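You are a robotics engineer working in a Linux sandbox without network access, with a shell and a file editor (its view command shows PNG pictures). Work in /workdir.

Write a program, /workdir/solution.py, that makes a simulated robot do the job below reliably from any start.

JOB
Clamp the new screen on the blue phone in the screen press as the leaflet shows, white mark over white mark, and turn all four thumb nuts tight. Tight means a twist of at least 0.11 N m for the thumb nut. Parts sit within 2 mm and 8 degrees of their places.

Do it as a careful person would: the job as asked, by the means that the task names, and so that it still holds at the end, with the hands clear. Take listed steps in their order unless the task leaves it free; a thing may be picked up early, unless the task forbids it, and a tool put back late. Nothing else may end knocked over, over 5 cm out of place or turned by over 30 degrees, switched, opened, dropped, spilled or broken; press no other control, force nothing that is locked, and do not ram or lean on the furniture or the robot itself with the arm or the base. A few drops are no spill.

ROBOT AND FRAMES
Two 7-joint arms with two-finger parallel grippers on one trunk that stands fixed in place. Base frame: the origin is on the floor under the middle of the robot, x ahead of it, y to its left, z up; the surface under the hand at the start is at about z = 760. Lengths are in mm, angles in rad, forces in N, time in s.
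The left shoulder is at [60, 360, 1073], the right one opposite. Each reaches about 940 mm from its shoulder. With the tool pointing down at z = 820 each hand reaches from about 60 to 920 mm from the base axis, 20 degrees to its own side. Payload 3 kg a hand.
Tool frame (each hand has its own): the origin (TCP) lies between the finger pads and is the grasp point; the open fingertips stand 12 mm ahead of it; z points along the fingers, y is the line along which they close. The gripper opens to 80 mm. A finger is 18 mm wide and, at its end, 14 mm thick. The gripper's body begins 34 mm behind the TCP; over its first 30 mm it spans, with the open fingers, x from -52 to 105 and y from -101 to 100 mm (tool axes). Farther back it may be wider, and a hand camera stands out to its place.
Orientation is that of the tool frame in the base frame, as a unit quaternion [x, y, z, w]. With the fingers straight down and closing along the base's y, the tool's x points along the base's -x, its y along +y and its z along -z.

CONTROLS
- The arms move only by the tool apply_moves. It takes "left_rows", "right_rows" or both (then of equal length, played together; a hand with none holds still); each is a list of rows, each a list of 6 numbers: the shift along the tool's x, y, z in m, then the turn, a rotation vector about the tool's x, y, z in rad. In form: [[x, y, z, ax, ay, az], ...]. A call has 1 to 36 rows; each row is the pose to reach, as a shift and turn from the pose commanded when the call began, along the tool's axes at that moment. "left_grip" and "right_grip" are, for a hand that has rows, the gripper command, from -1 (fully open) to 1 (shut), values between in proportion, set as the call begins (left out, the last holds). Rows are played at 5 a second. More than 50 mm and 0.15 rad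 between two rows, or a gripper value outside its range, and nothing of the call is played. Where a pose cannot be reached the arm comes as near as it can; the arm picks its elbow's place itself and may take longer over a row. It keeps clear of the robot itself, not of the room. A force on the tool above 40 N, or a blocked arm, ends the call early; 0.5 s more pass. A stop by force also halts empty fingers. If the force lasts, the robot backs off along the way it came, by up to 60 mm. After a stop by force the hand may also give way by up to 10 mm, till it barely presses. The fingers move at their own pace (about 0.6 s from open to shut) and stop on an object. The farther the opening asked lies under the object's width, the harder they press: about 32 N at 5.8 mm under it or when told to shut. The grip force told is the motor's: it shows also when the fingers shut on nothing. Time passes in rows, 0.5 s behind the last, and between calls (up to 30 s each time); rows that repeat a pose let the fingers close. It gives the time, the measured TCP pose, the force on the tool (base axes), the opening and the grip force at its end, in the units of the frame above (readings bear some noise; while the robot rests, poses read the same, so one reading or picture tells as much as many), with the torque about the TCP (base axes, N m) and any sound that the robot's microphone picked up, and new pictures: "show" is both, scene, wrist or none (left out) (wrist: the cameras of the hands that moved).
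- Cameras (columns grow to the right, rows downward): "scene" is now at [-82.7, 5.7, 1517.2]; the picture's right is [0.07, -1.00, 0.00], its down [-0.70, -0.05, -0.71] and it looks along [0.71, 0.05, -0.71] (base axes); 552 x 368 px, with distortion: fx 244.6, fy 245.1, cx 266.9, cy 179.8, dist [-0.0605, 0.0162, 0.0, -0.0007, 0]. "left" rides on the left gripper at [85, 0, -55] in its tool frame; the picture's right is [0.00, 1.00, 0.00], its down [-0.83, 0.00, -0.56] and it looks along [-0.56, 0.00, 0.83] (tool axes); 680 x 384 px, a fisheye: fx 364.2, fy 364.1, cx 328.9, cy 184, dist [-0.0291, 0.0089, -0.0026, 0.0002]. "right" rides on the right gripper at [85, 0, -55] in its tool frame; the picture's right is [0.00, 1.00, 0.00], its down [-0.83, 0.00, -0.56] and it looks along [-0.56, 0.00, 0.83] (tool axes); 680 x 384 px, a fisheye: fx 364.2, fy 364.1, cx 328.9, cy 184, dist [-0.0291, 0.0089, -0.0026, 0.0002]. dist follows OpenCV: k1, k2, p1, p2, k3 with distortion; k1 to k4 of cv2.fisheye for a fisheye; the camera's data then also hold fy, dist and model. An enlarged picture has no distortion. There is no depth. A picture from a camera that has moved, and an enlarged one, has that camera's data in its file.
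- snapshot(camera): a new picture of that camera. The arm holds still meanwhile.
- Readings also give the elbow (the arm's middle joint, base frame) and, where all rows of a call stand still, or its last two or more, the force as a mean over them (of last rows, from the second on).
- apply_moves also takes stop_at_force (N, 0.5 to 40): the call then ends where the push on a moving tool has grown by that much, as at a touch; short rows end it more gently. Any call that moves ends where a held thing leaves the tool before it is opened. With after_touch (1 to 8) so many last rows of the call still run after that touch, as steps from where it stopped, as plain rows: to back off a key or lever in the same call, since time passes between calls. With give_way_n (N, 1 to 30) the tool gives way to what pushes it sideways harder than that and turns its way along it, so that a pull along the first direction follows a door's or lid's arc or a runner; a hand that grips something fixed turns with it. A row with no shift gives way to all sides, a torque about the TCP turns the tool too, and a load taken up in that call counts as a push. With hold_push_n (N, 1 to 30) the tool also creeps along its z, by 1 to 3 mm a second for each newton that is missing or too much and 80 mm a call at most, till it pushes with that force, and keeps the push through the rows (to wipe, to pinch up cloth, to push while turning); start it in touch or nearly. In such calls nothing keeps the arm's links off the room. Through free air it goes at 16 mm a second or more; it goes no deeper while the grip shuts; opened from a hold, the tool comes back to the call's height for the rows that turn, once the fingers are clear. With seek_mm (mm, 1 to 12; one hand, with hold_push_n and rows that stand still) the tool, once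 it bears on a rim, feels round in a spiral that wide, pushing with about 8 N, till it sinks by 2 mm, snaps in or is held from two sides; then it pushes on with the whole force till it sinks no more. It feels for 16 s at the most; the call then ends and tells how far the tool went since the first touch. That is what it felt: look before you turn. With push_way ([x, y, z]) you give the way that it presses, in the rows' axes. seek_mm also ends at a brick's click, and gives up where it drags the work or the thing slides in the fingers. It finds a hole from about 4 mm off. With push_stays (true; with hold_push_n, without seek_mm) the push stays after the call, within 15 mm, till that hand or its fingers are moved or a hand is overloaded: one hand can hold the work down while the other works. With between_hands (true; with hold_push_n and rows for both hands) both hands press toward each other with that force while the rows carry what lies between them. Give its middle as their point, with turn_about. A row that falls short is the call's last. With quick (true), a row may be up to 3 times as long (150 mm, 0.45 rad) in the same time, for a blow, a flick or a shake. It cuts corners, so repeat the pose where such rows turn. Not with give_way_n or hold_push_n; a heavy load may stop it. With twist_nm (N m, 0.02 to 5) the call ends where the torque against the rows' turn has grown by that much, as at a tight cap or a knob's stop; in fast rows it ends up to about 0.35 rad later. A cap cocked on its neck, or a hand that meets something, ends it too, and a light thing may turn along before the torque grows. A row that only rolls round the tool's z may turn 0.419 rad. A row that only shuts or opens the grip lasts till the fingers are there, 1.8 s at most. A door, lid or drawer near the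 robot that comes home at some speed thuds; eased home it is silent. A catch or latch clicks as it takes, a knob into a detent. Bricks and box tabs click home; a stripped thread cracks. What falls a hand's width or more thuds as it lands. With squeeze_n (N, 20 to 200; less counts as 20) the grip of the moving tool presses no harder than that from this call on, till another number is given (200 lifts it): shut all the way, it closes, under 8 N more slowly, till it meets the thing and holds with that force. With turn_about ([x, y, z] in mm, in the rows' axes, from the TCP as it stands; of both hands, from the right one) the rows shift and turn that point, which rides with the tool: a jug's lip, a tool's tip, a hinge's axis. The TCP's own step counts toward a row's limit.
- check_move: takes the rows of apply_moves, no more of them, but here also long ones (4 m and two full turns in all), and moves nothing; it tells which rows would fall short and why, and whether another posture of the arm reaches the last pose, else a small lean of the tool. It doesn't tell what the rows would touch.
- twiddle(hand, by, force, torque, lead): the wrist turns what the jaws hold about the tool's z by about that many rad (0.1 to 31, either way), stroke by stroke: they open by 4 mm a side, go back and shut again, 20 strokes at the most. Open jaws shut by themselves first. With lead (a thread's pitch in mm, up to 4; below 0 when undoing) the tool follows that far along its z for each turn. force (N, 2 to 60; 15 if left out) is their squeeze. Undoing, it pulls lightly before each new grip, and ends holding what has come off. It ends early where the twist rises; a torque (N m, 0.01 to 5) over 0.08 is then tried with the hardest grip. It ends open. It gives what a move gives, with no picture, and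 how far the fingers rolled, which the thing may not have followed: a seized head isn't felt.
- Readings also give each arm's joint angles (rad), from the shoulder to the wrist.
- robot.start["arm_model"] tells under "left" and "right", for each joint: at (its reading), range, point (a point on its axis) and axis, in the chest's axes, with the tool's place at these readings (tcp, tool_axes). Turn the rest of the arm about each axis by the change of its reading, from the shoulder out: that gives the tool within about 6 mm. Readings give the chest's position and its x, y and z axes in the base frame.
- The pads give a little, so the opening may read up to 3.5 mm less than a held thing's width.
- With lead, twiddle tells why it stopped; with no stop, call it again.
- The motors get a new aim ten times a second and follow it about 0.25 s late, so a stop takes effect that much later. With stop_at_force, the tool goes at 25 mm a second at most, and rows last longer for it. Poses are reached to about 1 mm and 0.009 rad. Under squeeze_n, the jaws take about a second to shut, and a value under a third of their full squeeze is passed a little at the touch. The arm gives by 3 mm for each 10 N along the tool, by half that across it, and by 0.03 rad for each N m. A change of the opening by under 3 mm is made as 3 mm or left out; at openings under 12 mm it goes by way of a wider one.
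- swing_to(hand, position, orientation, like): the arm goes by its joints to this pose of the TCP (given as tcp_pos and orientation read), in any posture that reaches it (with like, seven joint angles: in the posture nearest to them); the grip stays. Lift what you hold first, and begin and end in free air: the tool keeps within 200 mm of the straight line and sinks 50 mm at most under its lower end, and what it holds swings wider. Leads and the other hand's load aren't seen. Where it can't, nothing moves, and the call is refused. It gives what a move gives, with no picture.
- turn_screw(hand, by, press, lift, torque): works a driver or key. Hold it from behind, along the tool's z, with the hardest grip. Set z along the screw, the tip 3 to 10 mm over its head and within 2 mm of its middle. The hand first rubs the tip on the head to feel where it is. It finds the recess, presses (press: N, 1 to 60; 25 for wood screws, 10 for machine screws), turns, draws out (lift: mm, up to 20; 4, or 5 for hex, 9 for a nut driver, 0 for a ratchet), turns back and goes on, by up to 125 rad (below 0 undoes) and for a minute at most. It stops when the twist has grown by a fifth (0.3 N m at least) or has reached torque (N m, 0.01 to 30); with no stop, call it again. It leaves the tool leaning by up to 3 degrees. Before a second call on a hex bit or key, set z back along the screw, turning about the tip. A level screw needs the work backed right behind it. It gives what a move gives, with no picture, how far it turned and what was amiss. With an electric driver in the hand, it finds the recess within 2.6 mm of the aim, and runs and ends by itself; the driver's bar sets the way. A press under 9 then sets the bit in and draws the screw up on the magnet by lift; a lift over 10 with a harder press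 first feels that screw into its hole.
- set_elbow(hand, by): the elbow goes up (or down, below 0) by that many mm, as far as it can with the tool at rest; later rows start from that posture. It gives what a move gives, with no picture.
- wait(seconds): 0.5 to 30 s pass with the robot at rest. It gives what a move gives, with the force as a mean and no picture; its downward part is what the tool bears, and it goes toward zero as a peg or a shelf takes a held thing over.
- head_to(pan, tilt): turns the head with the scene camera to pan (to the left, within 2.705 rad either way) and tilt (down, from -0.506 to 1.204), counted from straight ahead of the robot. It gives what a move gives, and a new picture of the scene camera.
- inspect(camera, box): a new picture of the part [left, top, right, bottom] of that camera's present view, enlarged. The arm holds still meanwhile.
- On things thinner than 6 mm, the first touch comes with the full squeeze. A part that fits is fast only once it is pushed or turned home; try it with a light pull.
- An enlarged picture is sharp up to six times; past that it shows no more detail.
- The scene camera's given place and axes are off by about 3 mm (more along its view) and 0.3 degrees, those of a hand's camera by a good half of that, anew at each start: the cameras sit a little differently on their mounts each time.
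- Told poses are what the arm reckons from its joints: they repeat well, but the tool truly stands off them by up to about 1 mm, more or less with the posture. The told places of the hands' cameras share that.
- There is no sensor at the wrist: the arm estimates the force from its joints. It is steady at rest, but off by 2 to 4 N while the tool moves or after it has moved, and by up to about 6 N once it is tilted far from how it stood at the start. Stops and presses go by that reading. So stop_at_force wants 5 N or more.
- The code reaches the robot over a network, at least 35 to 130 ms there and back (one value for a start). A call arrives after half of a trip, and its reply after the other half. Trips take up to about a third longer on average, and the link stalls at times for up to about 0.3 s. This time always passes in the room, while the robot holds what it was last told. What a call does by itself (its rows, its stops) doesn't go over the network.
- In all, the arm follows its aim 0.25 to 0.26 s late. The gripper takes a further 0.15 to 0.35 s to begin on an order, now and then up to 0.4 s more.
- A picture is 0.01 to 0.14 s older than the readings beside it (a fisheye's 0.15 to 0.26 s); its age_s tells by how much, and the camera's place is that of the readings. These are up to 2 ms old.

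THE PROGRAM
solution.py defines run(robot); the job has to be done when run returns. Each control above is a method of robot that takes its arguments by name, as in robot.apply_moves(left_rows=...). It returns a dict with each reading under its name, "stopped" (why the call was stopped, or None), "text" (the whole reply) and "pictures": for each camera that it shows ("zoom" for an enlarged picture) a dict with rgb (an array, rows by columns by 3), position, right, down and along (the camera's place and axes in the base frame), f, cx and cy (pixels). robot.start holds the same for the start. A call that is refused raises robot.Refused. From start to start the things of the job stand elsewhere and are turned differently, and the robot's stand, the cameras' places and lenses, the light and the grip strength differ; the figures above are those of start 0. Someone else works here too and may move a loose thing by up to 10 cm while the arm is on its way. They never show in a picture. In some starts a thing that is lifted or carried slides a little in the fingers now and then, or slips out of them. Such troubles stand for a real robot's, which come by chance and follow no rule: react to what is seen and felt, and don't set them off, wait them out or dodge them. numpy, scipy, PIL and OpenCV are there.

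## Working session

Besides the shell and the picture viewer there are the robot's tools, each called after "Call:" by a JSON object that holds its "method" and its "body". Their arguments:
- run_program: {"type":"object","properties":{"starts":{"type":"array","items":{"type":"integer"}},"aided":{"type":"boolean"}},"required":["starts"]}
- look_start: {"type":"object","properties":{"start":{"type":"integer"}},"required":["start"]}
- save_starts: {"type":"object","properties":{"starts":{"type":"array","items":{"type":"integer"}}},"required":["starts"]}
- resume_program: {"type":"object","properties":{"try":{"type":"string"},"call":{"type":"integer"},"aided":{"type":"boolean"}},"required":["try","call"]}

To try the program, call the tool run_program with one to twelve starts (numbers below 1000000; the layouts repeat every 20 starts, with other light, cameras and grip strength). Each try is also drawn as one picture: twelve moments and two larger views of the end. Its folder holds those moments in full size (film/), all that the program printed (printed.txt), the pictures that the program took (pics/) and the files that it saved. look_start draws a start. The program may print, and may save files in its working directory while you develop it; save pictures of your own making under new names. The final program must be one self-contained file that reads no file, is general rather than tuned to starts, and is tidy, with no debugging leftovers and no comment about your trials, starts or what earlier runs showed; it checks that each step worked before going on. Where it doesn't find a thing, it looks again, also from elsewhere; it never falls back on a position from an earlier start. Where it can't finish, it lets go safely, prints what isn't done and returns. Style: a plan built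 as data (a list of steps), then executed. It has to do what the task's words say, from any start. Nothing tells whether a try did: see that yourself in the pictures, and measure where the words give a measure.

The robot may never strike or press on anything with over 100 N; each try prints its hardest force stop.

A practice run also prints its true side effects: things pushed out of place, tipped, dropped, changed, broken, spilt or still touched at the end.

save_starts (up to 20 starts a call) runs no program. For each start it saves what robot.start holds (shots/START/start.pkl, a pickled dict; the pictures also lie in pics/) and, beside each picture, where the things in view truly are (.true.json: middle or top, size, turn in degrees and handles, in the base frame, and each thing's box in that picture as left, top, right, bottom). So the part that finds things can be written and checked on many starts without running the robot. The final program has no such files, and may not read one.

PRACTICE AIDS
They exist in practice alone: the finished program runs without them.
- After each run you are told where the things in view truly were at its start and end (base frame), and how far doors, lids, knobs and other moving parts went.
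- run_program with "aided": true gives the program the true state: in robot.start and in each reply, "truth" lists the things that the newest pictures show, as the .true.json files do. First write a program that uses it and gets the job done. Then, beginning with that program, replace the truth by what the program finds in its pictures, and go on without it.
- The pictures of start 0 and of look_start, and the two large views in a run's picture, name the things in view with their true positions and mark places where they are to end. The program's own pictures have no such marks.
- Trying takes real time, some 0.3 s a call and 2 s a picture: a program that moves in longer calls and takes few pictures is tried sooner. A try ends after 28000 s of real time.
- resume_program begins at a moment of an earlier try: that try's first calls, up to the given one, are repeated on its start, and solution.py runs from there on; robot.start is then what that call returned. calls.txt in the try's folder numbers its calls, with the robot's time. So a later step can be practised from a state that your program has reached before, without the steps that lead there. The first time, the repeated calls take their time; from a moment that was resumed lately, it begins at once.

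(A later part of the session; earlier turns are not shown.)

```bash
cd /workdir && cat src/a_geometry.py src/c_survey.py
```

```text
"""Clamp a new screen on the phone in the screen press.

The head camera surveys the table. Each hand calibrates its own camera on the press. Every part is
then measured from close by, grasped, measured again in the hand, set down under a force guard and
checked. Last, the four thumb nuts are run down and tightened crosswise.

Lengths are in mm, angles in rad. A pose is a 4 x 4 matrix in the base frame. A part's origin is the
middle of its underside, with x along its length (toward the white mark, if it has one).
"""
from collections import Counter, namedtuple
from copy import copy
from functools import lru_cache
from itertools import product, takewhile

import cv2
import numpy as np
from numpy.linalg import inv, norm
from scipy.optimize import linear_sum_assignment
from scipy.spatial.transform import Rotation


class Setback(Exception):
    """A step did not work out and may be tried again."""


# ---------------------------------------------------------------------------------------- frames

X, Y, Z = np.eye(3)


def pose(shift=(0, 0, 0), turn=(0, 0, 0)):
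    """The pose with this shift and this rotation vector."""
    matrix = np.eye(4)
    matrix[:3, :3] = cv2.Rodrigues(np.array(turn, float))[0]
    matrix[:3, 3] = shift
    return matrix


def frame(origin, axes):
    """The pose with this origin and these axes as its columns."""
    matrix = pose(origin)
    matrix[:3, :3] = axes
    return matrix


def carry(matrix, points):
    return np.asarray(points, float) @ matrix[:3, :3].T + matrix[:3, 3]


def turn_of(matrix):
    return Rotation.from_matrix(matrix[:3, :3]).as_rotvec()


def heading(matrix):
    return np.arctan2(matrix[1, 0], matrix[0, 0])


def slope(matrix):
    return np.arccos(np.clip(matrix[2, 2], -1, 1))


def level(matrix, z):
    """The upright pose with the same heading at height z."""
    return pose((*matrix[:2, 3], z), heading(matrix) * Z)


def wrap(angle, period=2 * np.pi):
    return (angle + period / 2) % period - period / 2


class Box:
    """A block between two corners in its own frame; it hides things or is in the way."""

    def __init__(self, place, low, high):
        low, high = np.array(low, float), np.array(high, float)
        self.place = place @ pose((low + high) / 2)
        self.half = (high - low) / 2
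        self.inward = inv(self.place)
        self.low, self.high = self.corners().min(0), self.corners().max(0)

    def corners(self):
        return carry(self.place, self.half * list(product((-1, 1), repeat=3)))

    def distance(self, points):
        over = np.abs(carry(self.inward, points)) - self.half
        return norm(np.maximum(over, 0), axis=-1) + np.minimum(over.max(-1), 0)

    def hides(self, eye, points):
        start = carry(self.inward, eye)
        ray = carry(self.inward, points) - start + 1e-9
        low, high = (-self.half - start) / ray, (self.half - start) / ray
        enter, leave = np.minimum(low, high).max(-1), np.maximum(low, high).min(-1)
        return (enter < leave) & (enter < 1) & (leave > 0)

    def skin(self, spacing):
        """Points all over the surface."""
        lines = [np.linspace(-h, h, int(np.ceil(2 * h / spacing)) + 1) for h in self.half]
        grid = np.stack(np.meshgrid(*lines), -1).reshape(-1, 3)
        return carry(self.place, grid[np.isclose(np.abs(grid), self.half).any(1)])


class Drum(Box):
    """The upright cylinder within such a block."""

    def distance(self, points):
        inside = carry(self.inward, points)
        over = np.stack([norm(inside[..., :2], axis=-1), np.abs(inside[..., 2])], -1) - self.half[1:]
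        return norm(np.maximum(over, 0), axis=-1) + np.minimum(over.max(-1), 0)


# ---------------------------------------------------------------------------------------- shapes


def rectangle(x0, x1, half_width):
    return np.array([(x0, -half_width), (x1, -half_width), (x1, half_width), (x0, half_width)], float)


def polygon(radius, corners, centre=(0, 0)):
    angles = np.arange(corners) * 2 * np.pi / corners
    return centre + radius * np.c_[np.cos(angles), np.sin(angles)]


def rounded(length, width, radius):
    arc = polygon(radius, 16)
    signs = np.array([(1, 1), (-1, 1), (-1, -1), (1, -1)])
    inner = signs * (length / 2 - radius, width / 2 - radius)
    return np.vstack([inner[k] + arc[np.arange(4 * k, 4 * k + 5) % 16] for k in range(4)])


def line(start, end, spacing):
    """Edge samples along a line, as rows of point and direction."""
    start, along = np.array(start, float), np.subtract(end, start)
    count = max(1, round(norm(along) / spacing))
    points = start + np.outer((np.arange(count) + 0.5) / count, along)
    return np.c_[points, np.tile(along / norm(along), (count, 1))]


def loop(outline, z, spacing):
    ends = np.c_[outline, np.full(len(outline), z)]
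    return np.vstack([line(a, b, spacing) for a, b in zip(ends, np.roll(ends, -1, 0))])


class Prism:
    """A convex outline drawn up to a height, with prints or holes on its top and maybe a collar below."""

    solid = Box

    def __init__(self, outline, height, spacing, prints=(), sunk=0, collar=0, bevel=0.02):
        self.height, self.sunk, self.collar, self.bevel = height, sunk, collar, bevel
        self.size = np.append(2 * outline.max(0), height)
        self.rim = loop(outline, height, spacing)
        self.foot = loop(outline, collar, 2 * spacing)
        self.top = np.vstack([self.rim] + [loop(p, height - sunk, spacing) for p in prints])

    def box(self, place, grow=0):
        half = self.size / 2 + grow
        return self.solid(place, (-half[0], -half[1], 0), (half[0], half[1], self.height + grow))

    def edges(self, eye):
        """The edge samples that show from the eye, which is given in the shape's frame."""
        sight = eye - self.foot[:, :3]
        facing = (np.cross(self.foot[:, 3:], Z) * sight).sum(1) > 0.12 * norm(sight, axis=1)
        return np.vstack([self.top, self.foot[facing]])


class Press(Prism):
    """The base plate with its four threaded studs and eight guide pins."""

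    STUDS = np.array([(-43, 40), (43, -40), (43, 40), (-43, -40)], float)
    PINS = np.array([(i * x, j * y) for x, y in ((33, 58), (14, 73.5)) for i in (-1, 1) for j in (-1, 1)])
    DECK, PIN_TOP, STUD_TOP = 16, 43, 70

    def __init__(self):
        super().__init__(rectangle(-55.6, 55.6, 87.6), self.DECK, 3)
        tips = [loop(polygon(2, 10, s), self.STUD_TOP, 9) for s in self.STUDS]
        tips += [loop(polygon(1.1, 6, p), self.PIN_TOP, 9) for p in self.PINS]
        self.top = np.vstack([self.rim] + tips)

    def edges(self, eye):
        posts = [(s, self.STUD_TOP - 18, self.STUD_TOP - 4) for s in self.STUDS]
        posts += [(p, self.DECK + 2, self.PIN_TOP - 6) for p in self.PINS]
        flanks = []
        for centre, low, high in posts:
            toward = (eye[:2] - centre) / norm(eye[:2] - centre)
            lean = min(3.03 / norm(eye[:2] - centre), 1)
            for side in (-1, 1):
                at = centre + 3.03 * (lean * toward + side * np.sqrt(1 - lean ** 2) * toward[::-1] * (1, -1))
                flanks.append(line((*at, low), (*at, high), 2))
        return np.vstack([self.top] + flanks)


class Leaflet:
    """The sheet that leans back behind the press; its origin is the middle of its lower edge."""

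    HALF_WIDTH, LENGTH, LEAN = 210, 300, np.radians(30)
    size, bevel = np.array([150, 420, 260]), 0.02

    def edges(self, eye):
        w, up = self.HALF_WIDTH, 130 * np.array([np.sin(self.LEAN), 0, np.cos(self.LEAN)])
        return np.vstack([line(-w * Y, w * Y, 5), line(w * Y, w * Y + up, 3), line(-w * Y, up - w * Y, 3)])

    def box(self, place):
        w = self.HALF_WIDTH
        return Box(place @ pose(turn=self.LEAN * Y), (0, -w, -5), (150, w, self.LENGTH + 5))


class Part(Prism):
    """A kind of part, of which there are so many. Its symmetry is 1, 2, or 0 if it is round."""

    def __init__(self, name, count, symmetry, *prism, **details):
        super().__init__(*prism, **details)
        self.name, self.count, self.symmetry = name, count, symmetry
        self.solid = Box if symmetry else Drum


PRESS, LEAFLET, BOARD = Press(), Leaflet(), Prism(rounded(270, 660, 8), 6, 8)
BED_PAD = Part("red bed pad", 1, 2, rounded(139.6, 58.6, 9), 5, 3)
PHONE = Part("blue phone", 1, 1, rounded(139.8, 58.8, 9), 9, 3, sunk=2, prints=[
    rectangle(-64.3, 56.1, 23.6), rectangle(24, 52.1, 20), rectangle(15, 19.9, 20),
    rectangle(-60.1, -44.1, 8), rectangle(57.9, 66, 10.1)])
SCREEN = Part("new screen", 1, 1, rounded(135.9, 54.9, 7), 3.5, 2.5, prints=[
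    rectangle(57.9, 65, 10.1), rectangle(60.7, 62.1, 6)])
CUSHION = Part("green cushion pad", 1, 2, rounded(139.6, 58.6, 9), 5, 3)
PLATE = Part("press plate", 1, 2, rounded(139.4, 58.4, 9), 8, 3)
BAR = Part("clamp bar", 2, 2, rectangle(-53.8, 53.8, 8.8), 10, 3, bevel=0.3, prints=[
    polygon(3.85, 24, (x, 0)) for x in (-43, 43)])
WASHER = Part("washer", 4, 0, polygon(9.03, 40), 6, 1.5, prints=[polygon(3.5, 20)])
NUT = Part("thumb nut", 4, 0, polygon(13.05, 12), 14, 1.5, collar=4, prints=[polygon(3.3, 16)])


# ---------------------------------------------------------------------------------------- survey

TABLE_Z = 760
BOARD_Z = TABLE_Z + BOARD.height
LYING_FLAT = (3, 3, 3, 0.001, 0.001, 0.05)
LYING_ANYHOW = (3, 3, 4, 0.2, 0.2, 0.15)
TUMBLED = (6, 6, 10, 0.3, 0.3, 0.2)
HALF_TURN = np.radians(np.arange(-90, 90, 3))
SLAB = Prism(rounded(138, 57, 8), 10, 3)
FLAT_PARTS = {BED_PAD: 0.2, PHONE: 0.3, SCREEN: 0.15, CUSHION: 0.2, PLATE: 0}  # with the share of edges that hardly show


class Thing:
    """A part that lies somewhere, how often each hand has failed with it, and the turns that it was given."""

    def __init__(self, part, place):
        self.part, self.place, self.failures, self.turns = part, place, Counter(), 0.0

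    def box(self, grow=0):
        return self.part.box(self.place, grow)


def turned(z, headings):
    return [pose(z * Z, angle * Z) for angle in headings]


def find_board(top):
    guess = spot(top, BOARD.rim, turned(TABLE_Z, np.radians(np.arange(-30, 31))), 1, 3)[0].place
    return refine([top], BOARD, guess, (5, 5, 10, 0.006, 0.006, 0.02), 5)


def find_press(top, board):
    guesses = [s.place for s in spot(top, PRESS.rim, turned(BOARD_Z, HALF_TURN), 12, 2) if on_bench(board, s.place)]
    fits = [locate(top, PRESS, [guess], [3 * X, 3 * Y], 1, LYING_FLAT) for guess in guesses[:5]]
    return max(fits, key=lambda fit: fit.support, default=Fit(board, 0.0))


def find_leaflet(top, board):
    guess = board @ pose((BOARD.size[0] / 2 + 10, 0, 5))
    return locate(top, LEAFLET, [guess], [30 * X, 150 * Y], 1.5, (3, 3, 0.1, 0.001, 0.001, 0.02))


def on_bench(board, place):
    """Whether a place lies on the board or close to it."""
    x, y, _ = carry(inv(board), place[:3, 3])
    return -200 < x < 260 and abs(y) < 455


def grid(xs, ys, z):
    return [(x, y, z) for x in xs for y in ys]


def tell_apart(top, faces, parts, grey):
    """Share out the flat parts among the top faces that were seen, each the right way round."""

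    def likeness(face, part):
        red, green, blue = np.median(top.colours(face, grid(np.linspace(-55, 55, 9), (-15, 0, 15), 0)), 0) / grey
        coloured = BED_PAD if red > 1.6 * green else CUSHION if green > max(1.25 * red, 1.4 * blue) else None
        guess = pose(-part.height * Z) @ face
        turns = [half + nudge for half in (0, np.pi) for nudge in (-0.03, 0, 0.03)]
        fit = locate(top, part, [guess @ pose(turn=turn * Z) for turn in turns], [4 * X, 4 * Y], 1, LYING_FLAT)
        colour_fits = coloured is (part if part in (BED_PAD, CUSHION) else None)
        return Fit(fit.place, colour_fits * (fit.support + FLAT_PARTS[part]))

    fits = [[likeness(face, part) for part in parts] for face in faces]
    merits = np.reshape([fit.support for row in fits for fit in row], (len(faces), len(parts)))
    return [Thing(parts[k], fits[n][k].place) for n, k in zip(*linear_sum_assignment(-merits)) if merits[n, k] > 0.6]


def find_things(top, scene):
    """The loose parts that lie about flat on the bench in a view from above."""
    grey = np.median(top.colours(scene.board, grid(np.linspace(-120, 120, 13), np.linspace(-310, 310, 31), 6)), 0)
    taken = [LEAFLET.box(scene.leaflet), PRESS.box(scene.press)]

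    def spots(shape, edges, headings, shrink, least, suits=lambda place: True):
        for place, support in spot(top, edges, turned(BOARD_Z, headings), 40, shrink):
            free = not any(box.hides(top.camera[:3, 3], carry(place, shape.height * Z)) for box in taken)
            if support > least and free and on_bench(scene.board, place) and suits(place):
                taken.append(shape.box(place, 3))
                yield place

    def blueness(place, points):
        red, _, blue = np.median(top.colours(place, points), 0) / grey
        return blue / red

    faces = [place @ pose(SLAB.height * Z) for place in spots(SLAB, SLAB.rim, HALF_TURN, 2, 0.8)]
    things = tell_apart(top, faces, [part for part in FLAT_PARTS if all(laid.part is not part for laid in scene.laid)], grey)
    along = grid(np.linspace(-30, 30, 9), (-4, 0, 4), BAR.height)
    things += [Thing(BAR, place) for place in
               spots(BAR, BAR.top, HALF_TURN, 1.5, 0.66, lambda place: blueness(place, along) > 1.7)]
    knob = np.vstack([loop(polygon(12.8, 40), NUT.height - 1, 9), loop(polygon(3.3, 16), NUT.height - 1, 9)])
    for part, edges, radius, least in ((NUT, knob, 8, 0.72), (WASHER, WASHER.top, 6.2, 0.66)):
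        ring = loop(polygon(radius, 12), part.height, 9)[:, :3]
        things += [Thing(part, place) for place in
                   spots(part, edges, [0], 1, least, lambda place: blueness(place, ring) < 1.4)]
    return things


def find_fallen(views, part, region):
    """Fits of a part in any posture within a box, in two views from different places; the best first."""
    if part.symmetry:
        tips = list(product((0, -0.35, 0.35), (0, -0.25, 0.25, -0.5, 0.5)))
        headings = np.arange(0, 2 * np.pi / part.symmetry, 0.06)
    else:
        tips, headings = [(0, 0), *polygon(0.3, 8), *polygon(0.6, 8)], [0]
    guesses = [pose((*region.place[:2, 3], BOARD_Z + rise), angle * Z) @ pose(turn=(*tip, 0))
               for rise in (3, 23, 43, 63) for angle in headings for tip in tips]
    top = from_above(views[:1], region.low, region.high, BOARD_Z + 25)
    fits = []
    for place, _ in spot(top, part.top, guesses, 14, 2 if part.symmetry else 1):
        place = refine(views[:1], part, place, TUMBLED, 5).place
        sight = place[:3, 3] - views[0].camera[:3, 3]
        place = locate(views[1], part, [place], [sight * 45 / norm(sight)], 1.5, TUMBLED).place
        fits.append(refine(views, part, place, TUMBLED, 3))
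    return sorted(fits, key=lambda fit: -fit.support)


def postures(part, place, heights):
    """Ways in which a part may lie near a place: turned a little, tipped, or higher or lower."""
    length, width, height = part.size
    if part.symmetry:
        tips = [(0, 0), (6 / width, 0), (-6 / width, 0), (0, 7 / length), (0, -7 / length)]
        turns = [pose(turn=angle * Z) @ pose(turn=(*tip, 0)) for tip in tips for angle in (-0.08, -0.04, 0, 0.04, 0.08)]
    else:
        turns = [pose()] + [pose(turn=(*tip, 0)) for angle in (0.15, 0.55) for tip in polygon(angle, 8)]
    return [pose(rise * Z) @ place @ pose(height * Z) @ turn @ pose(-height * Z) for turn in turns for rise in heights]


class Scene:
    """What is known of the bench. The places of laid parts are kept in the frame of the press."""

    def __init__(self, board, leaflet, press):
        self.board, self.leaflet, self.press = board, leaflet, press
        self.loose, self.laid, self.risers = [], [], []

    def shift(self, change):
        self.board, self.leaflet, self.press = (change @ place for place in (self.board, self.leaflet, self.press))
        for thing in self.loose:
            thing.place = change @ thing.place

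    def spare(self, part):
        return [thing for thing in self.loose if thing.part is part]

    def lacks(self, part):
        """Whether some part of this kind is neither laid nor known to lie about."""
        return sum(thing.part is part for thing in self.loose + self.laid) < part.count

    def is_new(self, views, part, fit):
        """Whether a fit shows a part that is lacking, rather than a known thing that looks like it."""

        def close(place):
            return norm((place - fit.place)[:2, 3]) < 12

        if fit.support < 0.6 or not self.lacks(part) or any(close(thing.place) for thing in self.loose):
            return False
        similar = [thing for thing in self.laid if abs(thing.part.size[0] - part.size[0]) < 15]
        under = [thing for thing in similar if close(self.press @ thing.place)][-1:]
        return all(thing.part is not part and
                   refine(views, thing.part, self.press @ thing.place, LYING_FLAT, 1).support < fit.support - 0.05
                   for thing in under)

    def floors(self):
        return [Box(self.board, (-600, -900, -50), (600, 900, 0)), BOARD.box(self.board)] + self.risers

    def stack(self):
        return [thing.part.box(self.press @ thing.place) for thing in self.laid]

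    def walls(self):
        """The leaflet, and the two ends of the room that the job may take up."""
        ends = [Box(self.board @ pose(y * Y), (-600, -100, 0), (600, 100, 150)) for y in (-620, 620)]
        return [LEAFLET.box(self.leaflet)] + ends

    def posts(self):
        posts = [(stud, PRESS.STUD_TOP) for stud in PRESS.STUDS] + [(pin, PRESS.PIN_TOP) for pin in PRESS.PINS]
        return [Box(self.press @ pose((*at, 0)), (-3, -3, 0), (3, 3, top)) for at, top in posts]

    def supports(self):
        """What the fingertips may come very near to."""
        return self.floors() + [PRESS.box(self.press)] + self.stack()

    def obstacles(self, besides=None):
        """What the hand should keep well away from."""
        return self.walls() + self.posts() + [thing.box(1) for thing in self.loose if thing is not besides]

    def in_press(self, thing):
        return (np.abs(carry(inv(self.press), thing.place[:3, 3])[:2]) < PRESS.size[:2] / 2).all()

    def renew(self, things):
        """Take over a new list of loose things, but keep what is known of those that have not moved."""
        known, self.loose = self.loose, [thing for thing in self.loose if self.in_press(thing)]
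        for thing in things:
            same = [old for old in known if old.part is thing.part and norm((old.place - thing.place)[:2, 3]) < 9]
            self.loose.append(same[0] if same and same[0] not in self.loose else thing)
```

```bash
cd /workdir && cat dev/x_firm.py dev/x_lib.py dev/x_lock.py; cat dev/dbg.py; cat build.py; ls runs | tail -30
```

```text
def corners(job, hand, tag, which=((1,1),(-1,-1))):
    scene = job.scene
    for sx, sy in which:
        c = carry(scene.press, (sx * 26, sy * 66, 30))
        R = (pose(turn=-hand.sign * 1.57 * Z) @ DOWN @ pose(turn=0.25 * Y))[:3, :3]
        tool = frame(c + (0, 0, 150) - R @ hand.mount[:3, 3], R)
        hand.go(hand.stance_for(tool))
        view = hand.look(Box(pose(c), (-11, -11, -2), (11, 11, 2)))
        dbg("corner", tag, sx, sy, pic=(view, [(PRESS, scene.press)]))

def tr(job, hand):
    job.robot.snapshot(camera=hand.side)
    return truth(job, "screen", "phone", "pad").split("; press")[0]

def press_at(job, hand, at):
    tool = pose(carry(job.scene.press, (*at, 33.5 + TIP)), -1.57 * Z) @ DOWN
    job.travel(hand, backed(tool, 45), opening=4)
    hand.grip(4)
    hand.feel_to(hand.stance_for(backed(tool, 2)))
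    start = hand.aim
    for d in (5, 8, 10, 12, 13, 14, 15, 16):
        hand.go(start - (0, 0, d, 0, 0, 0), step=1); hand.rest()
        dbg("  pressed", at, d, (hand.stance - start)[:3], hand.force, tr(job, hand) if hand.force[2] > 28 else "")
        if hand.force[2] > 33: break
    hand.go(start, step=2)
    job.step_back(hand)
    dbg(tr(job, hand))

def run(robot):
    robot = Spy(robot)
    job = load_state(robot, f"/workdir/runs/{RESUME}/state06.pk")
    for h in job.hands.values(): h.take_over(robot.start)
    hand = job.hands["left"]
    hand.go(raised(hand.aim, 880))
    corners(job, hand, 0)
    press_at(job, hand, (0, 0))
    hand.go(raised(hand.aim, 880))
    corners(job, hand, 1)
    press_at(job, hand, (0, 55))
    press_at(job, hand, (0, -55))
    hand.go(raised(hand.aim, 880))
    corners(job, hand, 2)
def nuts_true(job, tag):
    r = job.robot.snapshot(camera="scene")
    T = [t for t in r.get("truth", []) if "nut" in t["name"]]
    out = []
    for stud in CROSSWISE.values():
        at = carry(job.scene.press, (*stud, 0))[:2]
        t = [t for t in T if norm(np.subtract(t["centre"][:2], at)) < 15]
        out.append(f'{t[0]["centre"][2] - 773:.1f}/{t[0]["yaw"]:.0f}' if t else "-")
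    p = [t for t in r.get("truth", []) if t["name"].endswith("screen press")]
    dbg(tag.ljust(34), *[o.ljust(11) for o in out], p and (p[0]["centre"], p[0]["yaw"]), r.get("clock"))
def begin(robot):
    robot = Spy(robot)
    job = load_state(robot, f"/workdir/runs/{RESUME}/state26.pk")
    for h in job.hands.values(): h.take_over(robot.start)
    job.out = set()
    for n in job.scene.laid:
        if n.part is NUT: n.place[2, 3] = 60
    return robot, job
def nut_angle(job, hand, stud):
    nut = job.nut_on(stud)
    press = job.scene.press
    view = hand.look(NUT.box(press @ nut.place, 6))
    guesses = [press @ pose((*stud, nut.place[2, 3]), k * np.pi / 18 * Z) for k in range(3)]
    fit = locate(view, NUT, guesses, [2 * X, 2 * Y, 2 * Z], 0.7, (1, 1, 1, 0.02, 0.02, 0.2))
    return fit

def run(robot):
    robot, job = begin(robot)
    stud = (-43, -40)
    hand = job.reach_nut(stud); side = hand.side
    def mom():
        r = robot.wait(seconds=0.5); hand.read(r)
        return r[f"{side}_moment"][2]
    def align_flats():
        fit = nut_angle(job, hand, stud)
        a = heading(fit.place)
        goal = hand.aim.copy(); goal[3] += wrap(a + np.pi / 12 - hand.stance[3], np.pi / 6)
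        hand.go(goal); hand.rest()
        return f"nut {np.degrees(a) % 30:.1f} s{fit.support:.2f} fing {np.degrees(hand.stance[3]) % 30:.1f}"
    def stroke(deg):
        tag = align_flats()
        m0 = mom(); y0 = hand.stance[3]
        hand.move([hand.aim] * 4, opening=0, squeeze_n=200)
        m1 = mom()
        hand.go(hand.aim - (0, 0, 0, np.radians(deg), 0, 0))
        m2 = mom(); w = hand.opening; m2b = mom(); y1 = hand.stance[3]
        hand.move([hand.aim] * 3, opening=35)
        m3 = mom()
        nuts_true(job, f"{tag} | {deg:+} ({np.degrees(y0 - y1):+.1f}): shut {m1 - m0:+.2f} held {m2 - m3:.2f} {m2b - m3:.2f} w{w}")
    for deg in (-1, -2, -3, 10, 3, -1, -2, -3, -4, 12, 6, 9, -2, -4, -6):
        stroke(deg)
    dbg(align_flats())
    job.step_back(hand)


# DEBUG HELPERS
import pickle, time
from PIL import Image
np.set_printoptions(precision=2, suppress=True, linewidth=200)
_N = [0]
_LOG = open("log.txt", "w")
def show(T): return f'{T[:3,3]} h {np.degrees(heading(T)):.1f} t {np.degrees(slope(T)):.1f}'
def delta(T): return f'{T[:3,3]} {np.degrees(turn_of(T)).round(1)}'
def dbg(*a, pic=None):
    tag = ""
    if pic:
        _N[0] += 1
        v, items = pic
        tag = f"#{_N[0]}"
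        pickle.dump(dict(jpg=cv2.imencode(".png", v.rgb)[1], camera=v.camera, focal=v.focal, centre=v.centre,
                         blockers=[(b.place, b.half) for b in v.blockers],
                         items=[(getattr(s, "name", "press"), p) for s, p in items]), open(f"v{_N[0]:03d}.pk", "wb"))
    print(*a, tag, file=_LOG, flush=True)
_print = print
def print(*a, **k):
    _print(*a, **k)
    if "file" not in k: _print(*a, file=_LOG, flush=True)

_STD = ('clock', 'left_', 'right_', 'chest', 'head', 'left joints', 'right joints')
class Spy:
    """Logs every call."""
    def __init__(s, robot): s._r = robot; s._truth = []; s.calls = 0; s.start = robot.start; s.Refused = robot.Refused; s.f = open("replies.txt", "w"); s.last = robot.start
    def __getattr__(s, name):
        fn = getattr(s._r, name)
        def call(**k):
            s.calls += 1
            o = fn(**k)
            side = next((d for d in ("left", "right") if d + "_rows" in k or k.get("hand") == d), None)
            ex = " | ".join(l for l in o["text"].split("\n") if not l.startswith(_STD))[:300] if name != "inspect" else ""
            ks = {a: (len(b), np.array(b[-1]) * [1000, 1000, 1000, 1, 1, 1]) if "rows" in a else b for a, b in k.items()}
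            rd = [o.get("clock")] + ([np.array(o[side + "_tcp_pos"]), np.array(o[side + "_wrist_force"]), o[side + "_gripper_width"], np.array(o[side + "_joint angles"])] if side and side + "_tcp_pos" in o else [])
            _print(s.calls, name, ks, *rd, ex, file=s.f, flush=True)
            if o.get("truth"): s._truth = o["truth"]
            if "clock" in o: s.last = o
            return o
        return call
def truth(job, *names, near=None):
    T = getattr(job.robot, "_truth", [])
    near = job.scene.press if near is None else near
    return "TRUE " + "; ".join(f'{t["name"].split()[-1]} {t["centre"]} {t["yaw"]} {t["tilt"]} {t["foot_top_z"]}' for t in T if any(n in t["name"] for n in names) and norm(np.subtract(t["centre"][:2], near[:2, 3])) < 75) if T else ""
def save_state(job, number):
    r = job.robot
    for o in (job, *job.hands.values()): o.robot = None
    for h in job.hands.values(): h.lens = dict(h.lens, rgb=np.empty(h.lens["rgb"].shape[:2] + (0,)))
    class P(pickle.Pickler):
        def persistent_id(s, o): return o.name if isinstance(o, Part) else ("class", o.__name__) if isinstance(o, type) and o.__name__ in ("Job", "Hand", "Scene", "Thing", "Box", "Load") else None
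    with open(f"state{number:02d}.pk", "wb") as f: P(f).dump(job)
    for o in (job, *job.hands.values()): o.robot = r
    return f"call {r.calls} clock {r.last.get('clock')}"
def load_state(robot, path):
    class U(pickle.Unpickler):
        def persistent_load(s, i): return globals()[i[1]] if isinstance(i, tuple) else next(p for p in globals().values() if isinstance(p, Part) and p.name == i)
    job = U(open(path, "rb")).load()
    for o in (job, *job.hands.values()): o.robot = robot
    return job
FIRST, RESUME = 0, None
def resumed(robot):
    return load_state(robot, f"/workdir/runs/{RESUME}/state{FIRST:02d}.pk") if RESUME else None
_Job = Job.__init__
def _init(self, robot):
    if not RESUME: _Job(self, robot)
Job.__init__ = _init
import glob,sys,re
src=''.join(open(f).read() for f in sorted(glob.glob('/workdir/src/*.py')))
if 'final' in sys.argv:
    src=''.join(l for l in src.splitlines(True) if '# DBG' not in l)
else:
    src+=open('/workdir/dev/dbg.py').read()
    for a in sys.argv[1:]: src+='\n'+(open(a).read() if a.endswith('.py') else a)+'\n'
open('/workdir/solution.py','w').write(src);compile(src,'solution.py','exec');print(len(src.splitlines()),'lines')
029_start39
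030_start39
031_start42
032_start42
033_start20
033_start21
033_start22
033_start23
033_start24
033_start25
033_start26
033_start27
033_start28
033_start29
034_start22
034_start24
034_start28
035_start24
036_start20
036_start21
036_start24
036_start25
036_start26
036_start27
036_start28
036_start29
036_start30
036_start31
037_start21
038_start42
```

```bash
cd /workdir && cat src/b_vision.py
```

```text
# ---------------------------------------------------------------------------------------- vision

Fit = namedtuple("Fit", "place support")


class View:
    """A picture without distortion, the pose of its camera, and the boxes known to hide things."""

    def __init__(self, rgb, camera, focal, centre, blockers=()):
        self.rgb, self.camera, self.focal, self.centre = rgb, camera, focal, np.array(centre, float)
        self.blockers = list(blockers)
        self.size = np.array(rgb.shape[1::-1])
        self.tone = cv2.GaussianBlur(16 * np.sqrt(rgb.astype(np.float32) + 8), (0, 0), 0.9)
        self.faint = max(1.2, 2.5 * np.median(norm(np.diff(self.tone, axis=1), axis=2)))

    def behind(self, *boxes):
        """The same view with more boxes known to hide things."""
        view = copy(self)
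        view.blockers = self.blockers + list(boxes)
        return view

    def pixels(self, points):
        """Where points in the camera's frame show."""
        return self.focal * points[..., :2] / np.maximum(points[..., 2:], 1) + self.centre

    def colours(self, place, points):
        at = self.pixels(carry(inv(self.camera) @ place, points)).astype(np.float32)
        return cv2.remap(self.rgb, at[None], None, cv2.INTER_LINEAR)[0].astype(float)

    def outline(self, shape, place, in_camera=None):
        """The shape's edge samples in sight: their points, pixels and normals in the picture."""
        in_camera = inv(self.camera) @ place if in_camera is None else in_camera
        edges = shape.edges(inv(in_camera)[:3, 3])
        at = self.pixels(carry(in_camera, edges[:, :3]))
        along = self.pixels(carry(in_camera, edges[:, :3] + 0.1 * edges[:, 3:])) - at
        seen = ((at > 4) & (at < self.size - 5)).all(1)
        for box in self.blockers:
            seen &= ~box.hides(self.camera[:3, 3], carry(place, edges[:, :3]))
        normal = along[:, ::-1] * (1, -1) / (norm(along, axis=1, keepdims=True) + 1e-9)
        return edges[seen, :3], at[seen], normal[seen]

    def probe(self, at, normal, width):
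        """The offset and the strength of the likeliest edge across each sample."""
        reach = int(2.5 * width + 3)
        steps = np.arange(-reach, reach + 1)
        across = at[:, None] + steps[None, :, None] * normal[:, None]
        along = normal[:, None, ::-1] * (1, -1)
        profile = np.mean([cv2.remap(self.tone, (across + k * along).astype(np.float32), None, cv2.INTER_LINEAR,
                                     borderMode=cv2.BORDER_REPLICATE) for k in (-1.5, 0, 1.5)], 0)
        rise = norm(profile[:, 2:] - profile[:, :-2], axis=2) / 2
        before, peak, after = rise[:, :-2], rise[:, 1:-1], rise[:, 2:]
        offset = steps[2:-2] + np.clip(0.5 * (before - after) / np.minimum(before - 2 * peak + after, -1e-6), -0.5, 0.5)
        strength = peak ** 2 / (peak ** 2 + self.faint ** 2) * ((peak >= before) & (peak > after))
        best = (strength * peak ** 0.3 * np.exp(-0.5 * (offset / width) ** 2)).argmax(1)
        rows = np.arange(len(at))
        return offset[rows, best], strength[rows, best]

    def grain(self, shrink):
        """Edge strength and direction at a coarser scale, as numbers with twice the edge's angle."""
        tone = cv2.resize(self.tone, None, fx=1 / shrink, fy=1 / shrink, interpolation=cv2.INTER_AREA)
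        dx, dy = (cv2.Sobel(tone, cv2.CV_32F, *d) / 8 for d in ((1, 0), (0, 1)))
        field = ((dx + 1j * dy) ** 2).sum(2)
        field = field / (np.abs(field) + 2 * self.faint ** 2)
        return field.astype(np.complex64)

    def scale(self, place):
        """Pixels per mm at a place."""
        return self.focal / carry(inv(self.camera), place[:3, 3])[2]


def align(views, shape, model, doubt, rough):
    """Pull a shape's edges onto those in the pictures.

    model(x) gives the shape's place and each camera's pose; doubt holds the prior spread of each x;
    rough is how far off, in mm, the edges may lie at first. Returns x and the share of edges found.
    """
    x, doubt = np.zeros(len(doubt)), np.array(doubt, float)

    def in_cameras(values):
        place, cameras = model(values)
        return [inv(camera) @ place for camera in cameras]

    for share in (1, 1, 0.7, 0.5, 0.35, 0.25, 0.15, 0.1, 0.1):
        place, now = model(x)[0], in_cameras(x)
        nudged = [in_cameras(x + 1e-4 * unit) for unit in np.eye(len(x))]
        rows, misses, weights, widths, near = [], [], [], [], []
        for k, view in enumerate(views):
            points, at, normal = view.outline(shape, place, now[k])
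            if len(points) < 12:
                return x, 0.0
            width = max(1.4, share * rough * view.scale(place))
            offset, strength = view.probe(at, normal, width)
            rows.append(np.stack([((view.pixels(carry(m[k], points)) - at) * normal).sum(1) / 1e-4 for m in nudged], 1))
            misses.append(offset)
            weights.append(strength)
            widths.append(np.full(len(at), width))
            near.append(np.abs(offset) < max(1.2, 0.25 * view.scale(place)))
        rows, misses, weights, widths, near = map(np.concatenate, (rows, misses, weights, widths, near))
        step = np.zeros(len(x))
        for _ in range(3):
            weight = weights / (1 + ((misses - rows @ step) / (0.7 * widths)) ** 2) ** 2 / widths ** 2
            step = np.linalg.solve(rows.T @ (rows * weight[:, None]) + np.diag(doubt ** -2),
                                   rows.T @ (weight * misses) - x / doubt ** 2)
        x = x + step
    return x, float(np.mean(near & (weights > 0.5)))


def refine(views, shape, place, doubt, rough):
    """Fit a shape near a place. Doubt is along and about its own axes; a bevel blurs its width."""

    def model(x):
        widened = np.diag([1, 1 + 2 * x[6] / shape.size[1], 1, 1])
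        return place @ pose(x[:3], x[3:6]) @ widened, [view.camera for view in views]

    x, support = align(views, shape, model, [*doubt, shape.bevel], rough)
    return Fit(place @ pose(x[:3], x[3:6]), support)


def locate(view, shape, guesses, spans, pitch, doubt):
    """Try each guess at all shifts within the spans (vectors), then refine the likeliest few."""
    shrink = max(1.0, 0.8 * pitch * view.scale(guesses[0]))
    grain = view.grain(shrink)
    counts = [int(np.ceil(norm(span) / pitch)) for span in spans]
    shifts = np.array(list(product(*(np.linspace(-1, 1, 2 * n + 1) for n in counts)))) @ np.array(spans, float)
    inward, found = inv(view.camera), []
    for guess in guesses:
        points, _, normal = view.outline(shape, guess)
        if len(points) < 12:
            continue
        at = view.pixels(carry(inward @ guess, points) + (shifts @ inward[:3, :3].T)[:, None])
        cell = np.clip(((at + 0.5) / shrink).astype(int), 0, np.array(grain.shape[::-1]) - 1)
        score = (grain[cell[..., 1], cell[..., 0]] * (normal @ (1, -1j)) ** 2).real.mean(1)
        found.append((score.max(), pose(shifts[score.argmax()]) @ guess))
    found.sort(key=lambda f: -f[0])
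    fits = [refine([view], shape, place, doubt, pitch) for _, place in found[:6]]
    return max(fits, key=lambda fit: fit.support, default=Fit(guesses[0], 0.0))


def from_above(views, low, high, z):
    """Join pictures taken from one spot into one that looks straight down, 1 mm to a pixel at height z."""
    eye = views[0].camera[:3, 3]
    xs, ys = np.arange(high[0], low[0], -1.0), np.arange(high[1], low[1], -1.0)
    ground = np.stack(np.broadcast_arrays(xs[:, None], ys[None], z), -1)
    total, weights = np.zeros(ground.shape), np.full(ground.shape[:2], 1e-6)
    for view in views:
        at = view.pixels(carry(inv(view.camera), ground)).astype(np.float32)
        weight = np.clip(np.minimum(at - 1, view.size - 2 - at).min(-1) / 40, 0, 1) ** 2
        total += weight[..., None] * cv2.remap(view.rgb, at, None, cv2.INTER_CUBIC)
        weights += weight
    camera = frame(eye, np.c_[-Y, -X, -Z])
    return View((total / weights[..., None]).astype(np.uint8), camera, eye[2] - z, (ys[0] - eye[1], xs[0] - eye[0]))


def spot(top_view, edges, guesses, count, shrink):
    """The places in a view from above where edges match best. Each guess gives a height and a posture."""
    grain = top_view.grain(shrink)
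    planes = np.ascontiguousarray(grain.real), np.ascontiguousarray(-grain.imag)
    middle = edges[:, 2].mean() * Z
    best, winner = np.full(grain.shape, -1.0), np.zeros(grain.shape, int)
    for k, guess in enumerate(guesses):
        centre, at, ahead = (top_view.pixels(carry(inv(top_view.camera) @ guess, points))
                             for points in (middle, edges[:, :3], edges[:, :3] + edges[:, 3:]))
        cells = np.round((at - centre) / shrink).astype(int)
        half = np.abs(cells).max()
        kernel = np.zeros((2 * half + 1,) * 2, np.complex64)
        np.add.at(kernel, tuple(half + cells.T[::-1]), np.exp(2j * np.angle((ahead - at) @ (1j, 1))) / len(edges))
        score = sum(cv2.filter2D(plane, -1, weights.copy(), borderType=cv2.BORDER_CONSTANT)
                    for plane, weights in zip(planes, (kernel.real, kernel.imag)))
        winner[score > best] = k
        best = np.maximum(best, score)
    peaks = np.argwhere(best >= cv2.dilate(best, np.ones((7, 7))))
    places = []
    for row, column in sorted(peaks, key=lambda peak: -best[tuple(peak)])[:count]:
        guess = guesses[winner[row, column]]
        top = carry(guess, middle)
        offset = ((np.array([column, row]) + 0.5) * shrink - 0.5 - top_view.centre) / top_view.scale(pose(top))
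        shift = top_view.camera[:2, 3] - offset[::-1] - top[:2]
        places.append(Fit(pose((*shift, 0)) @ guess, best[row, column]))
    return places
```

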